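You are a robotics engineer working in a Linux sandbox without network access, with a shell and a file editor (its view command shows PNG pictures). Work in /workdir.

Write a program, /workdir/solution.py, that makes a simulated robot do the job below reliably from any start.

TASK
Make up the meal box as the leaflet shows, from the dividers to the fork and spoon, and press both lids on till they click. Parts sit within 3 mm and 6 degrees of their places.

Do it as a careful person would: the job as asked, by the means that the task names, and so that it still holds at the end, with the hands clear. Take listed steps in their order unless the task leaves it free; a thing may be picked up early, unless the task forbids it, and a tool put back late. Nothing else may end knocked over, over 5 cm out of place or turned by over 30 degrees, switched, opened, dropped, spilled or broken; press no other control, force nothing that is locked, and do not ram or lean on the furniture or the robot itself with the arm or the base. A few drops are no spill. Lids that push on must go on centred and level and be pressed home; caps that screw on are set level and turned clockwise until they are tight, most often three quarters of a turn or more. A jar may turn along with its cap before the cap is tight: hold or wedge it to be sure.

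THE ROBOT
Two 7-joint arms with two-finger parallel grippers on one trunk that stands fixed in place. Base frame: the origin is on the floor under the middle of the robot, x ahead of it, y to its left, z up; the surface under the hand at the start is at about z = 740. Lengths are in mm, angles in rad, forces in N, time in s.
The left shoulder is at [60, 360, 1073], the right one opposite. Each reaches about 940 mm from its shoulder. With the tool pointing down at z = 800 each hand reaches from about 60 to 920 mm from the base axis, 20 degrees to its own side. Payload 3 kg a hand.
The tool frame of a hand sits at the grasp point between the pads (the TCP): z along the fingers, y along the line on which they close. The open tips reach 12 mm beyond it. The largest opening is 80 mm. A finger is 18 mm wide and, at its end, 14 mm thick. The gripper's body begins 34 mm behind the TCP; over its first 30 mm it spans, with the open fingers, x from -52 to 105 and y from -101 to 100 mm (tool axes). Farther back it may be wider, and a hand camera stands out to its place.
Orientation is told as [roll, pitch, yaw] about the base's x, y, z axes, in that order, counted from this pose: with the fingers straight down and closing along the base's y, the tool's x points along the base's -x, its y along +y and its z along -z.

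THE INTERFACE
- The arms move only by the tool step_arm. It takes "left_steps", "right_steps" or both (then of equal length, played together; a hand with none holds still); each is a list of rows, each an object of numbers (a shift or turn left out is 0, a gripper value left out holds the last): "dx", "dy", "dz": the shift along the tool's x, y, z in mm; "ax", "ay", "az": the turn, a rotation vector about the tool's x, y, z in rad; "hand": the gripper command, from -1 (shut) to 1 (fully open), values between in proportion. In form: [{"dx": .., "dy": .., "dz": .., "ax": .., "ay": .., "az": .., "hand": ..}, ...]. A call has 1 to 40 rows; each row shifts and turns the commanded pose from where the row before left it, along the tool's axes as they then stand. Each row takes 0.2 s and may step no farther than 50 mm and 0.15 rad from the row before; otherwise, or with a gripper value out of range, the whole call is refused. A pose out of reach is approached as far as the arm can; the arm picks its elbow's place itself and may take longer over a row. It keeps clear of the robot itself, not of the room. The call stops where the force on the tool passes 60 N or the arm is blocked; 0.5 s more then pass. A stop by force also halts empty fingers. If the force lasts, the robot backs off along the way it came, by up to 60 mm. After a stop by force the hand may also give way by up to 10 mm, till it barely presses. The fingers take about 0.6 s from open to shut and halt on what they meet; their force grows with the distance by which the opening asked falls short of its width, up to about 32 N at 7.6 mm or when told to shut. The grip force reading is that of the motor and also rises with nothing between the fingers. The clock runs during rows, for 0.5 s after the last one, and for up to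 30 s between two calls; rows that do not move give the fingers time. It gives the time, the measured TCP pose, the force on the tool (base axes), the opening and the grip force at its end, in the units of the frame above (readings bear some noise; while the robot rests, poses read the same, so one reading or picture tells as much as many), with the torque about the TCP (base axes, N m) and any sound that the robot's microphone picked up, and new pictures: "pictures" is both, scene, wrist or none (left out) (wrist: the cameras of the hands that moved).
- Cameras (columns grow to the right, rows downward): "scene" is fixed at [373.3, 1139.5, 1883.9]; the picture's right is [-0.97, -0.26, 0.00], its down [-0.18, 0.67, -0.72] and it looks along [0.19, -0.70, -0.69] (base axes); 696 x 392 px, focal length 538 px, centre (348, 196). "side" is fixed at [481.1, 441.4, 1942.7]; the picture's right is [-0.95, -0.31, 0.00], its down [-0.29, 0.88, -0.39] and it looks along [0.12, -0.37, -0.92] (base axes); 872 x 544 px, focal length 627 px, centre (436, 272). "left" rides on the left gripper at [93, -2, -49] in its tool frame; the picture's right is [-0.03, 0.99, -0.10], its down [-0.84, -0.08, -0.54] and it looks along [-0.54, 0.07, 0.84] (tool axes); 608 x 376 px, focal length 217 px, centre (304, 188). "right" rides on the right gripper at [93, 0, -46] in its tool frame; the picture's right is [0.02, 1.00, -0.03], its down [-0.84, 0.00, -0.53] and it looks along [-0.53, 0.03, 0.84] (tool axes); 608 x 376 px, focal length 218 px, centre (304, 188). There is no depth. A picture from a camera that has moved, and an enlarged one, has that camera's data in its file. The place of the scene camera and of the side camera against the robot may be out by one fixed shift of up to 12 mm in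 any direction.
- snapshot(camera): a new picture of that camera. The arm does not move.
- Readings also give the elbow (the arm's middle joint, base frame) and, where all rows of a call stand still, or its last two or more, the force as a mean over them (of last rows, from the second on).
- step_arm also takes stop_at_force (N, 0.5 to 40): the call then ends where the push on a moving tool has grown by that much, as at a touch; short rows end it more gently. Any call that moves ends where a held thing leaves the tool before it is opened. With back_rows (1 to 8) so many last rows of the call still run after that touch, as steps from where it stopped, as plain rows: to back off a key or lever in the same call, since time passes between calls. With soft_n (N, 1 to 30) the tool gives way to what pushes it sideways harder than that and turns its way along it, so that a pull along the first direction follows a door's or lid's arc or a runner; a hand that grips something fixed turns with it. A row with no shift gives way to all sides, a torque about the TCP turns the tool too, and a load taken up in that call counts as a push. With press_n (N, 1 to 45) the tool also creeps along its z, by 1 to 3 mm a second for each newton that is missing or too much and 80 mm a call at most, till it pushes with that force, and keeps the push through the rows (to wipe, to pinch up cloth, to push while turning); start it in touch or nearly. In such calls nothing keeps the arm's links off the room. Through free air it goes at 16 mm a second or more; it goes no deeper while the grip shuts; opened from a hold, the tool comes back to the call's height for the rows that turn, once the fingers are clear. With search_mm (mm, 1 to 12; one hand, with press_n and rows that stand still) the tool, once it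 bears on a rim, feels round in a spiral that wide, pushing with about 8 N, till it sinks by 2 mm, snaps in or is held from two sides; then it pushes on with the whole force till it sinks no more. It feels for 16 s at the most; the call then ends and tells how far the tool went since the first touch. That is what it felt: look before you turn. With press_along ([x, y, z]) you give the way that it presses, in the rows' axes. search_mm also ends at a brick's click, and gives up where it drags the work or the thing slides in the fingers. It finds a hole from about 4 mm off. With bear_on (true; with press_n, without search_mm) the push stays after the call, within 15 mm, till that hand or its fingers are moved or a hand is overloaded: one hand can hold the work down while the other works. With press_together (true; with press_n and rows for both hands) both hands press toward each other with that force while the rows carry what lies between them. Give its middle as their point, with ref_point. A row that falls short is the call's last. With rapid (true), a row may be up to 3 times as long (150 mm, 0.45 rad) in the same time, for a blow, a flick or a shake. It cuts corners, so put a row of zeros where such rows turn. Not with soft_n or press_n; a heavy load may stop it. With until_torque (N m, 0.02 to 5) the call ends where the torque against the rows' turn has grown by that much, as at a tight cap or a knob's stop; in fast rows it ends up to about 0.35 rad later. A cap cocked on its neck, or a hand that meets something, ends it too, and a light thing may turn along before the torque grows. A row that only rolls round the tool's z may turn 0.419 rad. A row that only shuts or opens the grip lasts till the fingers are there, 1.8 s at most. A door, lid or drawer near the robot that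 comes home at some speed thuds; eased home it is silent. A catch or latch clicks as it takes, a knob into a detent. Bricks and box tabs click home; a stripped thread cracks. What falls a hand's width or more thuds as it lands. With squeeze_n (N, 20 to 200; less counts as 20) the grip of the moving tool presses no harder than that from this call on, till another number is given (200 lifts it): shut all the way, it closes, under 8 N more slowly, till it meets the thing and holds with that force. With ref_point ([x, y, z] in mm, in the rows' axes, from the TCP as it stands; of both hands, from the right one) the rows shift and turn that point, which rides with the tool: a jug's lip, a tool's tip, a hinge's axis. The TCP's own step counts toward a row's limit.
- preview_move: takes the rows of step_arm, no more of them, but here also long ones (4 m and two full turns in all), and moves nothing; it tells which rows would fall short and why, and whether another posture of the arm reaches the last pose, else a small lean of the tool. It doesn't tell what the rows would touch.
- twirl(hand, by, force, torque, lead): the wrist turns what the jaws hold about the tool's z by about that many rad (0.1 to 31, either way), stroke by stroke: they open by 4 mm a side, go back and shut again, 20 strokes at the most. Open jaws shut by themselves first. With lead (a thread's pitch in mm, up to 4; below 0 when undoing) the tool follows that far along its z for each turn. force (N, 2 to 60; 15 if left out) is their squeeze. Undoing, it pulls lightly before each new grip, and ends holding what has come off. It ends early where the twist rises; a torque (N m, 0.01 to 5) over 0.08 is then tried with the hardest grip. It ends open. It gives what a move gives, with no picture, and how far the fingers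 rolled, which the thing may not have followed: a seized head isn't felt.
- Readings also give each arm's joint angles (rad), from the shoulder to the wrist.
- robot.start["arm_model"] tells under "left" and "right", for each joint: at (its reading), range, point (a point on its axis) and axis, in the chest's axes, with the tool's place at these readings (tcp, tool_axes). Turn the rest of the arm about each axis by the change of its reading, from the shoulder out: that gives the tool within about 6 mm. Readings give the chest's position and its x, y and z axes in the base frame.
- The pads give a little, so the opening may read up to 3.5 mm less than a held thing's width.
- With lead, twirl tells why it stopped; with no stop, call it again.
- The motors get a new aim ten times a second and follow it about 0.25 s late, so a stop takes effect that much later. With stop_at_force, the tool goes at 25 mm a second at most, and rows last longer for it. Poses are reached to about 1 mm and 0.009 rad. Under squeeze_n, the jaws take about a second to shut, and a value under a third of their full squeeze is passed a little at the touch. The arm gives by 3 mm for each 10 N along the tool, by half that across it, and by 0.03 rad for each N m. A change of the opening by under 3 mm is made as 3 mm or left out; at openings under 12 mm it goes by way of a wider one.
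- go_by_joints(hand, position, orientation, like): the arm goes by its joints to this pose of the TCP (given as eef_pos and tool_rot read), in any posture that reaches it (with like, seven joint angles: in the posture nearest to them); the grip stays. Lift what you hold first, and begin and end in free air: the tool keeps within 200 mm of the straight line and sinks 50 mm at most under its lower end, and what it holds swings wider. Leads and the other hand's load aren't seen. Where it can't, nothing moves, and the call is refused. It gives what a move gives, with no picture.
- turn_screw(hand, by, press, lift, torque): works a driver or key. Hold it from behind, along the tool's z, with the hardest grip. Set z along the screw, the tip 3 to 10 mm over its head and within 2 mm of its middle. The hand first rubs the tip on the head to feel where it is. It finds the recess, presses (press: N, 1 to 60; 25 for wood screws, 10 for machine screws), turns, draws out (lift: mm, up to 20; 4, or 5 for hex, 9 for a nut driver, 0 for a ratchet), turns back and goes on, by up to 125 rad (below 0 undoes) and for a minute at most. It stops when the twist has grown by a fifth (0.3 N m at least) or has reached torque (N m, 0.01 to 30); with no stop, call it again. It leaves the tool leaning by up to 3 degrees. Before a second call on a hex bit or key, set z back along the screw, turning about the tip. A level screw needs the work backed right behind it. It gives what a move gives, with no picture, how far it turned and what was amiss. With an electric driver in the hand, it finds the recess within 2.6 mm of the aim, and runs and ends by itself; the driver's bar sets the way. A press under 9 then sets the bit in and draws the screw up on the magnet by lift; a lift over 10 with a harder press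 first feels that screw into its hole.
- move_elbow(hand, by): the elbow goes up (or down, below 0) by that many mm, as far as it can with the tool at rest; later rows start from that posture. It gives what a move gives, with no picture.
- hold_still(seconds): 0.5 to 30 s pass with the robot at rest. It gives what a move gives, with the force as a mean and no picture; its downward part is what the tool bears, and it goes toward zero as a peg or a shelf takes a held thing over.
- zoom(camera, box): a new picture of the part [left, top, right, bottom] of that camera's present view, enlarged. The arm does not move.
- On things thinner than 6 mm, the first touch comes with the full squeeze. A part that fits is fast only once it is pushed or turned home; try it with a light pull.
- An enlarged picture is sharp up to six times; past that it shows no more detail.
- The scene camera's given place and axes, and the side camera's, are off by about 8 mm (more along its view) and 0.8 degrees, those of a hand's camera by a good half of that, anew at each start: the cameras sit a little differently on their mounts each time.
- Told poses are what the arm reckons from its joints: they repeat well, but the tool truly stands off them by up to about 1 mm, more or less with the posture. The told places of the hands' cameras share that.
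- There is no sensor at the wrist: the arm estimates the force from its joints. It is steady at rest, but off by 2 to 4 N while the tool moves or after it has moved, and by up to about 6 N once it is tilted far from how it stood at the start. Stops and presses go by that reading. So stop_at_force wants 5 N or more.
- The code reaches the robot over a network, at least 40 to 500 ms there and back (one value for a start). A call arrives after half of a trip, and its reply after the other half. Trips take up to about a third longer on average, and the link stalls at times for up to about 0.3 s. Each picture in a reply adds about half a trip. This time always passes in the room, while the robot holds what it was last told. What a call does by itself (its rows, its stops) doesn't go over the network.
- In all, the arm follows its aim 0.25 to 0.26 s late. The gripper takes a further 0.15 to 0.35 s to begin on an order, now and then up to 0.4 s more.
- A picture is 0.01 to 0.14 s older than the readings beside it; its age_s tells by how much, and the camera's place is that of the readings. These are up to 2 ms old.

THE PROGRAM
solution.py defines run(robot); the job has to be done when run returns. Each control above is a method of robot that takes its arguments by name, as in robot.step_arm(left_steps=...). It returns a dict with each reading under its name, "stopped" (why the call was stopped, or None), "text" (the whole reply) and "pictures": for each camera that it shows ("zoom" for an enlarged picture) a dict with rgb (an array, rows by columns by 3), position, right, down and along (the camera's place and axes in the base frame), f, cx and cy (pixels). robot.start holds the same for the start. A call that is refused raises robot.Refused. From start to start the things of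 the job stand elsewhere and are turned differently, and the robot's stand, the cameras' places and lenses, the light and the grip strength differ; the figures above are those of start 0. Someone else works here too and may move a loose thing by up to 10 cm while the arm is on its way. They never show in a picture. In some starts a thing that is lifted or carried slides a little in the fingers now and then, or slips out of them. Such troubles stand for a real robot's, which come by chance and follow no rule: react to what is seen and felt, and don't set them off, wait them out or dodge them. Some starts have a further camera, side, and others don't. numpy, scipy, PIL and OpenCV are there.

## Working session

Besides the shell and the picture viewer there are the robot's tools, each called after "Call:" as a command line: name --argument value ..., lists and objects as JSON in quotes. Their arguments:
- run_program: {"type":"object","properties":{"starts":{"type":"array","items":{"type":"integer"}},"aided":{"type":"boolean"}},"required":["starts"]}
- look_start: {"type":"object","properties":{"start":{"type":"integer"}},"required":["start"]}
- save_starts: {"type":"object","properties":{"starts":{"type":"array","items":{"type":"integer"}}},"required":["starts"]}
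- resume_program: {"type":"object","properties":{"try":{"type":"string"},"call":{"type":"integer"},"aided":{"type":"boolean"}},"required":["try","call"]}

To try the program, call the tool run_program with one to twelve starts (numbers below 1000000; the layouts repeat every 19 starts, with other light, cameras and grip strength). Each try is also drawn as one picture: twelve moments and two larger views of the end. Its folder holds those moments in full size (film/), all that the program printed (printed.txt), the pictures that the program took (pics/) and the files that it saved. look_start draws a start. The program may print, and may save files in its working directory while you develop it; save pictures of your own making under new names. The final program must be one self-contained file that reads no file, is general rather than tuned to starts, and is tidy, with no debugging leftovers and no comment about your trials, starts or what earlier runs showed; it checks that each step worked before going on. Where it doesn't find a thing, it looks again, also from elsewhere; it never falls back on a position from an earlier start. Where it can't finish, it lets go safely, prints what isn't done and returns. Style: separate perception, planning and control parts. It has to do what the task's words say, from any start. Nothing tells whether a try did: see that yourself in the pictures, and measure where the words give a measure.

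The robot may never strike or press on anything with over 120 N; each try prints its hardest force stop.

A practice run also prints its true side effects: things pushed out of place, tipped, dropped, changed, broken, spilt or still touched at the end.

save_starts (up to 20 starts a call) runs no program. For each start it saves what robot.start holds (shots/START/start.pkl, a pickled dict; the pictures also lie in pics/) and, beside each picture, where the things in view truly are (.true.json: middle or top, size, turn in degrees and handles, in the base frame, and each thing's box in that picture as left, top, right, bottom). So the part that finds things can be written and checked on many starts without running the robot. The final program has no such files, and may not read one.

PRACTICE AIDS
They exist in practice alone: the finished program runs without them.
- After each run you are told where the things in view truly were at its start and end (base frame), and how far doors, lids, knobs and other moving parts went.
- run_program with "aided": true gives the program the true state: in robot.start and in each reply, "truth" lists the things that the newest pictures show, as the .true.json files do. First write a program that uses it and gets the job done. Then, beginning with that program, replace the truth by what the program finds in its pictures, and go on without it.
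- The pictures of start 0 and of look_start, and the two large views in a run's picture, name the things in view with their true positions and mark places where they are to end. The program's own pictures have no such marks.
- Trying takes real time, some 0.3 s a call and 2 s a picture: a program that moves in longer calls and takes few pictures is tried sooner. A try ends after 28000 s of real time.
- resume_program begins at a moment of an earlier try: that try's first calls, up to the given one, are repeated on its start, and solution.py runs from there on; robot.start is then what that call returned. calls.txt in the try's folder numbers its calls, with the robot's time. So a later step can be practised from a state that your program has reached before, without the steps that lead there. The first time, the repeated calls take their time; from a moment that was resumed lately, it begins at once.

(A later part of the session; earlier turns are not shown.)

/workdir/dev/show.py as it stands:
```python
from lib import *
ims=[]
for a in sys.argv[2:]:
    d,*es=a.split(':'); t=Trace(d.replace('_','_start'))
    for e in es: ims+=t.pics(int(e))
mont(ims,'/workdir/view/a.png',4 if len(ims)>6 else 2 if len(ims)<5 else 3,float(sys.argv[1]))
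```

```bash
cd /workdir && sed -n '/take pot lid/,$p' runs/010_start0/trace.txt | cut -c1-230; grep -h -E "MISFIT|lowered" runs/010_start0/trace.txt | head -12
```

```text
#218 take pot lid[660.7 409.6 750.9]
   choose_pick pick left [0. 0. 16.2] z[0.0, 0.12, -0.99] open 63 cost 1.0
  E47 measure pot lid[661.1 408.7 752.3] -> True d[0.4 -1.1 1.1 1.2 -0.3 0.6] | pot l:97/152,99/158
   choose_pick pick left [0. 0. 15.4] z[0.0, 0.0, -1.0] open 63 cost 0.3
  E48 missing -> | pot l:95/61
   #226 l stop_8 z760.4 F[0 0 0] g62.9 
   #227 l squee20 z760.4 F[0 0 0] g49.9 
#227 put left
  E49 measure box[686.7 -18.8 755.1] -> True d[-1.2 -0.1 0.1 0. 0. -0. ] | box:100/59,85/40,100/40,100/39
  E50 measure_load pot lid(held) sauce pot[689.6 16.8 762.2] -> True d[0.1 -0.6 0.8 -2.6 -1.6 0.1] d[-0.4 0.1 0.7 0.6 -0.6 2.7] | pot l:68/72,77/155,75/59,75/59 sauce:93/42,97/88,87/69,88/68
   #236 l stop_8 z794.8 F[1 1 1] g49.9 
   #238 l stop_8 z792.9 F[1 1 0] g49.9 touch 
   lowered to 11.5 False
  E51 measure box[686.6 -19. 755.1] -> True d[-0. -0.2 0.1 0. 0. 0.1] | box:93/68,95/41,98/44,95/42
  E52 measure_load pot lid(held) sauce pot[691.4 16.8 762.5] -> True d[-0.1 -0.5 1. -5. -1.4 0.2] d[1.9 0.3 0.3 0.6 -0.4 -1.3] | pot l:69/71,75/154,54/63,54/63 sauce:85/40,93/83,97/67,97/67
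   #245 l stop_8 z794.8 F[1 2 0] g49.9 
   #248 l stop_8 z787.0 F[3 2 1] g49.9 touch {'heard': 'snap'}
   lowered to 6.3 True
   #249 l squee200 z787.1 F[3 1 0] g54.8 
  E53 measure box[687.6 -19. 755.2] -> True d[1. 0.1 0. 0. 0. -0. ] | box:99/175,73/158
  E54 measure pot lid[691.1 18.1 778.8] -> True d[0.9 0.1 -1.8 -0.3 0.7 -2.5] | pot l:94/71,89/74
MISFIT pot lid [0.2 1.4 5.4 0.5 -1. 0. ]
#255 press_home pot lid[691.1 18.1 778.8] left
   #256 l squee200 z906.5 F[0 0 -1] g0.0 
   #259 l stop_8 z797.4 F[2 2 1] g0.0 touch 
   #260 l press45 z797.0 F[-11 6 46] g0.0 
   press_home 
  E55 measure box[688.8 -20.2 755.2] -> True d[1.3 -1.2 0. -0. -0. 0. ] | box:89/120,100/86
  E56 measure pot lid[691.5 16.8 779. ] -> True d[-1.1 -0.6 0.2 2. -0.1 0.5] | pot l:85/66,76/38
MISFIT pot lid [-0.6 1.3 5.6 1.1 0.9 -0. ]
#265 take fork[651.4 -328.2 764.3] 200.00
   choose_pick pick right [6. 0. 16.7] z[0.0, 0.0, -1.0] open 19 cost 1.5
  E57 measure fork[650.7 -328.7 763.3] -> True d[0.5 -0.6 -1. 0.7 -0.6 0.1] | fork:83/222,78/225
   choose_pick pick right [6. 0. 16.7] z[0.0, 0.0, -1.0] open 19 cost 1.0
  E58 missing -> | fork:87/154 spoon:76/99 box l:100/59
   #275 r stop_8 z773.4 F[1 -1 0] g18.6 
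   #276 r squee200 z773.6 F[1 -1 0] g7.8 
#276 put right
  E59 measure_load fork(held) box[688. -18.7 755.2] -> True d[0.4 0.2 1.1 0. -0.4 -0.2] d[-1. 1.5 -0. 0. 0. 0. ] | fork:97/115,98/137,56/54,51/127 box:100/175,95/82,100/151,100/16
   #285 r stop_8 z782.6 F[-1 -2 0] g7.5 
   #288 r stop_8 z760.1 F[-1 -1 2] g7.5 
   lowered to 0.4 True
   #289 r squee200 z759.1 F[0 -1 0] g11.6 
  E60 measure box[687.8 -18.8 755. ] -> True d[-0.2 -0.2 -0.1 0. 0. -0.1] | box:58/179,59/157
  E61 measure fork[684.3 -59.8 749.7] -> True d[0.3 -0.1 -1.3 0.4 -0.6 0.2] | fork:72/174,74/201
MISFIT fork [0.2 -6.2 -0.8 0.3 -0.9 0.4]
#295 take spoon[525.9 -352.8 745.2] 200.00
   choose_pick pick right [6. 0. 16.7] z[0.0, 0.0, -1.0] open 19 cost 1.7
  E62 measure spoon[526. -353.2 744.9] -> True d[0.4 0.2 -0.3 0.2 -0.1 -0.2] | spoon:72/167,96/153
   choose_pick pick right [6. 0. 16.7] z[0.0, 0.0, -1.0] open 19 cost 1.9
  E63 missing -> | spoon:91/103 box l:0/0
   #304 r stop_8 z756.1 F[-1 0 1] g18.6 
   #305 r squee200 z756.1 F[-1 0 1] g8.1 
#305 put right
  E64 measure_load spoon(held) box[688.6 -18.7 755. ] -> True d[0.3 0.2 1. -1.1 1.4 0. ] d[0.8 0.2 0. -0. -0. 0.2] | spoon:96/70,98/95,81/48,50/123 box:98/127,98/51,92/157,97/79
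   #314 r stop_8 z790.6 F[0 1 0] g8.1 
   #316 r stop_8 z761.0 F[1 1 4] g8.1 
   lowered to 0.5 True
   #317 r squee200 z759.9 F[1 1 1] g13.0 
  E65 measure box[687.5 -21.6 755.1] -> True d[-0.9 -2.9 0. -0. -0. 1.7] | box:32/165,50/165
  E66 measure spoon[682.8 -82.1 749.7] -> True d[-0.9 0.6 -1.2 -1.8 -0.6 -0.7] | spoon:95/107,90/128
MISFIT spoon [-1.2 7.1 -0.7 -1.8 -0.6 -2.6]
#323 take box lid[781.6 -343.6 778.2] 200.00
   choose_pick pick right [0. 0. 51.3] z[0.0, 0.0, -1.0] open 25 cost 0.0
  E67 measure box lid[781.3 -344.2 777.5] -> True d[-0.7 0.5 -0.8 0.3 0.4 0.2] | box l:100/58,100/65
   choose_pick pick right [0. 0. 51.3] z[0.0, 0.0, -1.0] open 25 cost 0.0
  E68 missing -> | box l:100/53
   #332 r stop_8 z800.7 F[0 1 -1] g25.2 
   #333 r squee200 z800.6 F[1 0 -1] g13.9 
#333 put right
  E69 measure_load box lid(held) box[687. -24.5 755. ] -> True d[0.4 -0.4 1.5 -0.2 0.3 0.3] d[-0.3 -3. -0.1 0. 0. -1.8] | box l:90/31,94/48,100/17,100/21 box:85/158,86/99,99/140,97/148
   #342 r stop_8 z823.5 F[0 0 1] g13.9 
   #345 r stop_8 z816.1 F[0 0 2] g13.9 touch 
   lowered to 3.7 True
   #346 r squee200 z815.4 F[0 0 -1] g18.0 
  E70 measure box[687.9 -24.2 754.9] -> True d[0.9 0.4 -0. 0. -0. -0.1] | box:99/227,75/214
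  E71 measure box lid[687.7 -24.4 793.7] -> True d[-0.7 0.6 -0.7 0.4 -0.3 -0.4] | box l:100/63,87/45
MISFIT box lid [-0.1 -0.2 3. -0.6 -0.1 -0.1]
#352 press_home box lid[687.7 -24.4 793.7] right
   #353 r squee200 z999.6 F[-2 1 1] g0.0 
   #356 r stop_8 z834.1 F[-1 0 0] g0.0 touch 
   #357 r press45 z832.6 F[-12 -6 45] g0.0 {'heard': 'snap'}
   press_home 
  E72 measure box[687.4 -23.5 754.9] -> True d[-0.6 0.6 -0.1 0. -0. 0. ] | box:98/230,66/216
  E73 measure box lid[687.5 -23.8 792. ] -> True d[0.3 -0.6 -1.7 0. -0. 0. ] | box l:100/63,87/45
MISFIT box lid [0.2 -0.3 1.4 -0.6 -0. -0. ]
END t 630.5 calls 363 views 123 cpu 52
   lowered to 1.2 True
MISFIT long divider [0.7 0.3 0.4 -0.2 -0.1 0.1]
   lowered to -0.5 True
MISFIT short divider [0.1 -0.4 0.7 0.2 -0.2 -0. ]
   lowered to -0.4 True
MISFIT short divider [-0.1 -0.7 0.6 0.2 0.2 0.1]
   lowered to 0.4 True
MISFIT rice tub [0.2 -0.1 0.5 0. 0. -0.1]
   lowered to 0.3 True
MISFIT stew tub [-0.2 -0.1 0.3 0.2 0.2 -0.2]
   lowered to 0.1 True
MISFIT sauce pot [-0.8 -0.1 0.4 0.3 -0.1 0. ]
```

```bash
cd /workdir && sed -n '/take stew/,/take sauce/p' runs/010_start4/trace.txt | cut -c1-260; grep -E "press45|MISFIT|missing -> \[" runs/010_start4/trace.txt | cut -c1-330;  sed -n '/take spoon/,$p' runs/010_start2/trace.txt | cut -c1-200 | head -24
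```

```text
#163 take stew tub[565.3 367. 769.5]
   choose_pick pick left [0. 0. 40.6] z[0.0, 0.0, -1.0] open 65 cost 0.0
  E37 measure stew tub[565. 366.9 769. ] -> True d[-0.3 0.4 -0.5 0.1 0.7 0.3] | stew :98/322,97/331
   choose_pick pick left [0. 0. 40.6] z[0.0, 0.0, -1.0] open 65 cost 0.0
  E38 missing -> | stew :94/179 pot l:98/48
   #171 l stop_8 z789.5 F[-2 0 1] g65.0 
   #172 l squee20 z789.6 F[-1 0 1] g52.8 
#172 put left
   #174 l z814.4 F[0 -1 1] g44.1 stopped in row 1 (left hand): the held thing left the tool; the commanded pose is now the measured one {'stopped in row 1 (left hand)': 'the held thing left the tool; the commanded pose is now the measured one'}
Trying again: the stew tub slipped out of the fingers.
#174 recover
   #175 l squee200 z814.6 F[0 0 2] g49.0 
#176 take stew tub[567.1 361.8 793.8]
   choose_pick pick left [0. 0. 40.6] z[0.0, 0.0, -1.0] open 65 cost 0.0
  E39 measure stew tub[567.1 361.8 793.8] -> False d[0. 0. 0. -0. -0. -0.] | stew :12/327,28/340
#180 search stew tub[567.1 361.8 793.8]
  E40 identify ['stew tub[567.1 361.8 793.8]'] -> stew tub[564.1 374. 769.1] | 
  E41 refind stew tub[564.1 374. 769.1] -> True d[12. 3.8 -24.6 -0.1 -0.2 0.3] | 
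  E42 measure stew tub[563.8 373.8 768.9] -> True d[-0.3 0.2 -0.2 -0. 0.5 -0.2] | stew :97/332,96/323
   choose_pick pick left [0. 0. 40.6] z[0.0, 0.0, -1.0] open 65 cost 0.0
  E43 missing -> | stew :93/178 pot l:94/47
   #194 l stop_8 z789.8 F[-1 -1 2] g65.0 
   #195 l squee20 z789.9 F[-1 0 2] g52.8 
#195 put left
  E44 measure_load stew tub(held) box[720.6 67.7 754.4] -> True d[0.5 -0.3 0.9 -0.2 -0.5 0.7] d[0.1 -0.5 0.1 -0. -0. 0. ] | stew :82/199,83/284,73/109,83/161 box:98/95,98/96,97/184,100/153
   #204 l stop_8 z812.9 F[-1 0 -1] g52.8 
   #207 l stop_8 z785.3 F[0 1 2] g52.8 
   lowered to 0.7 True
   #208 l squee200 z785.3 F[0 0 2] g57.0 
  E45 measure box[720.7 67.1 754.3] -> True d[0.5 0.4 -0.1 -0. -0. 0.1] | box:100/102,67/141
  E46 measure stew tub[717.8 0.2 764.4] -> True d[-0.6 0.7 -0.9 0.3 0.3 -0.5] | stew :89/149,100/283
MISFIT stew tub [0.5 -0.9 -0.1 0. -0.1 -0.7]
#214 take sauce pot[679.4 482.8 765.6]
MISFIT long divider [-0.4 0.7 0. -0.2 0.1 0.1]
MISFIT short divider [-0.3 -2.2 -0.3 0.3 -0.3 0. ]
MISFIT short divider [-0.6 -1.6 -0.3 0.3 -0.4 -0.5]
MISFIT rice tub [0. -0.9 0. 0.1 0. -0.6]
MISFIT stew tub [0.5 -0.9 -0.1 0. -0.1 -0.7]
MISFIT sauce pot [-0.3 0.1 0.1 -0. 0. 0. ]
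MISFIT pot lid [-0.3 0.9 6.1 0.5 0.4 -0. ]
   #305 l press45 z793.8 F[-10 5 44] g0.0 {'heard': 'snap'}
MISFIT pot lid [0.2 -1.5 5.1 0.5 0.4 -0. ]
  E67 missing -> ['box lid[870.6 -330.6 775.2]'] | fork:97/185 spoon:79/28 box l:17/23
  E71 missing -> ['box lid[870.7 -330.4 775.3]'] | fork:95/191 spoon:72/29 box l:13/23
MISFIT fork [-0.4 -6.6 0.2 0.2 -0.5 0. ]
MISFIT spoon [-0.1 5.9 0.3 -0.6 -1. -1.4]
MISFIT box lid [-0.7 0.4 2.9 -0.1 -0.1 0.1]
   #428 r press45 z827.8 F[-5 -4 44] g0.0 {'heard': 'snap'}
MISFIT box lid [-0.2 0.2 2.1 -0.3 -0.1 0. ]
#301 take spoon[615.9 -262.1 757.4] 200.00
   choose_pick pick right [6.2 2.5 20.9] z[0.0, -0.15, -0.99] open 26 cost 9.1
  E64 measure spoon[615.3 -262.5 756.6] -> True d[0.4 1. -0.7 1.8 -0.9 -0. ] | spoon:76/170,93/149
   choose_pick pick right [6.2 2.5 20.9] z[0.0, -0.15, -0.99] open 26 cost 9.7
  E65 missing -> | spoon:89/126
   #309 r stop_8 z775.1 F[0 0 0] g26.0 touch 
Trying again: the fingers met something on the way to the spoon.
#309 recover
#310 take spoon[615.3 -262.5 756.6] 200.00
   choose_pick pick right [6.2 2.5 20.9] z[0.0, -0.15, -0.99] open 26 cost 9.7
  E66 measure spoon[615.6 -262.6 756.5] -> True d[-0.3 -0.1 -0.2 0. -0. 0.1] | spoon:94/151,74/171
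   choose_pick pick right [6.2 2.5 20.9] z[0.0, -0.15, -0.99] open 26 cost 9.8
  E67 missing -> | spoon:89/124
   #318 r stop_8 z775.2 F[0 0 0] g26.4 touch 
Trying again: the fingers met something on the way to the spoon.
#318 recover
#319 take spoon[615.6 -262.6 756.5] 200.00
   choose_pick pick right [6.2 2.5 20.9] z[0.0, -0.15, -0.99] open 26 cost 9.8
  E68 measure spoon[615.8 -262.6 756.7] -> True d[-0.2 -0.2 0.2 0.1 0. 0.1] | spoon:97/148,78/171
   choose_pick pick right [6.2 2.5 20.9] z[0.0, -0.15, -0.99] open 26 cost 9.7
  E69 missing -> | spoon:89/123
   #327 r stop_8 z775.2 F[0 1 1] g25.6 touch 
Trying again: the fingers met something on the way to the spoon.
#327 recover
```

```bash
cd /workdir/dev && python3 show.py 0.75 010_0:50:52 010_4:67 010_2:64:65
```

```text
(no output)
```

View /workdir/view/a.png

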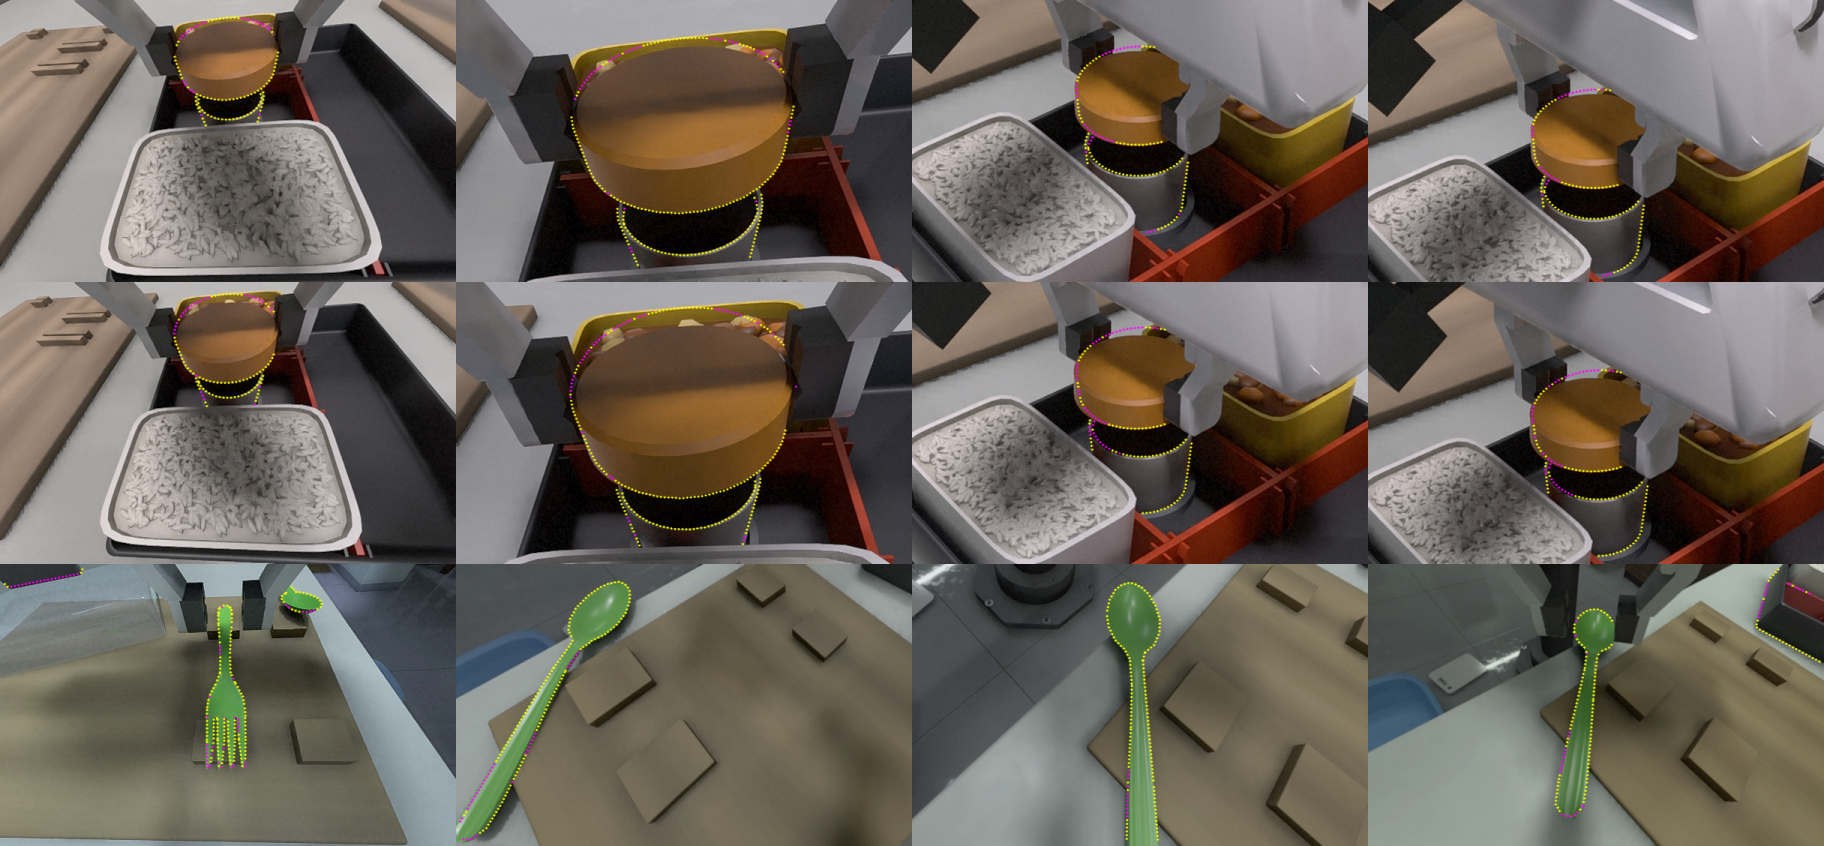

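```bash
cd /workdir/dev && python3 show.py 0.75 010_0:60:61:65:72
```

```text
(no output)
```

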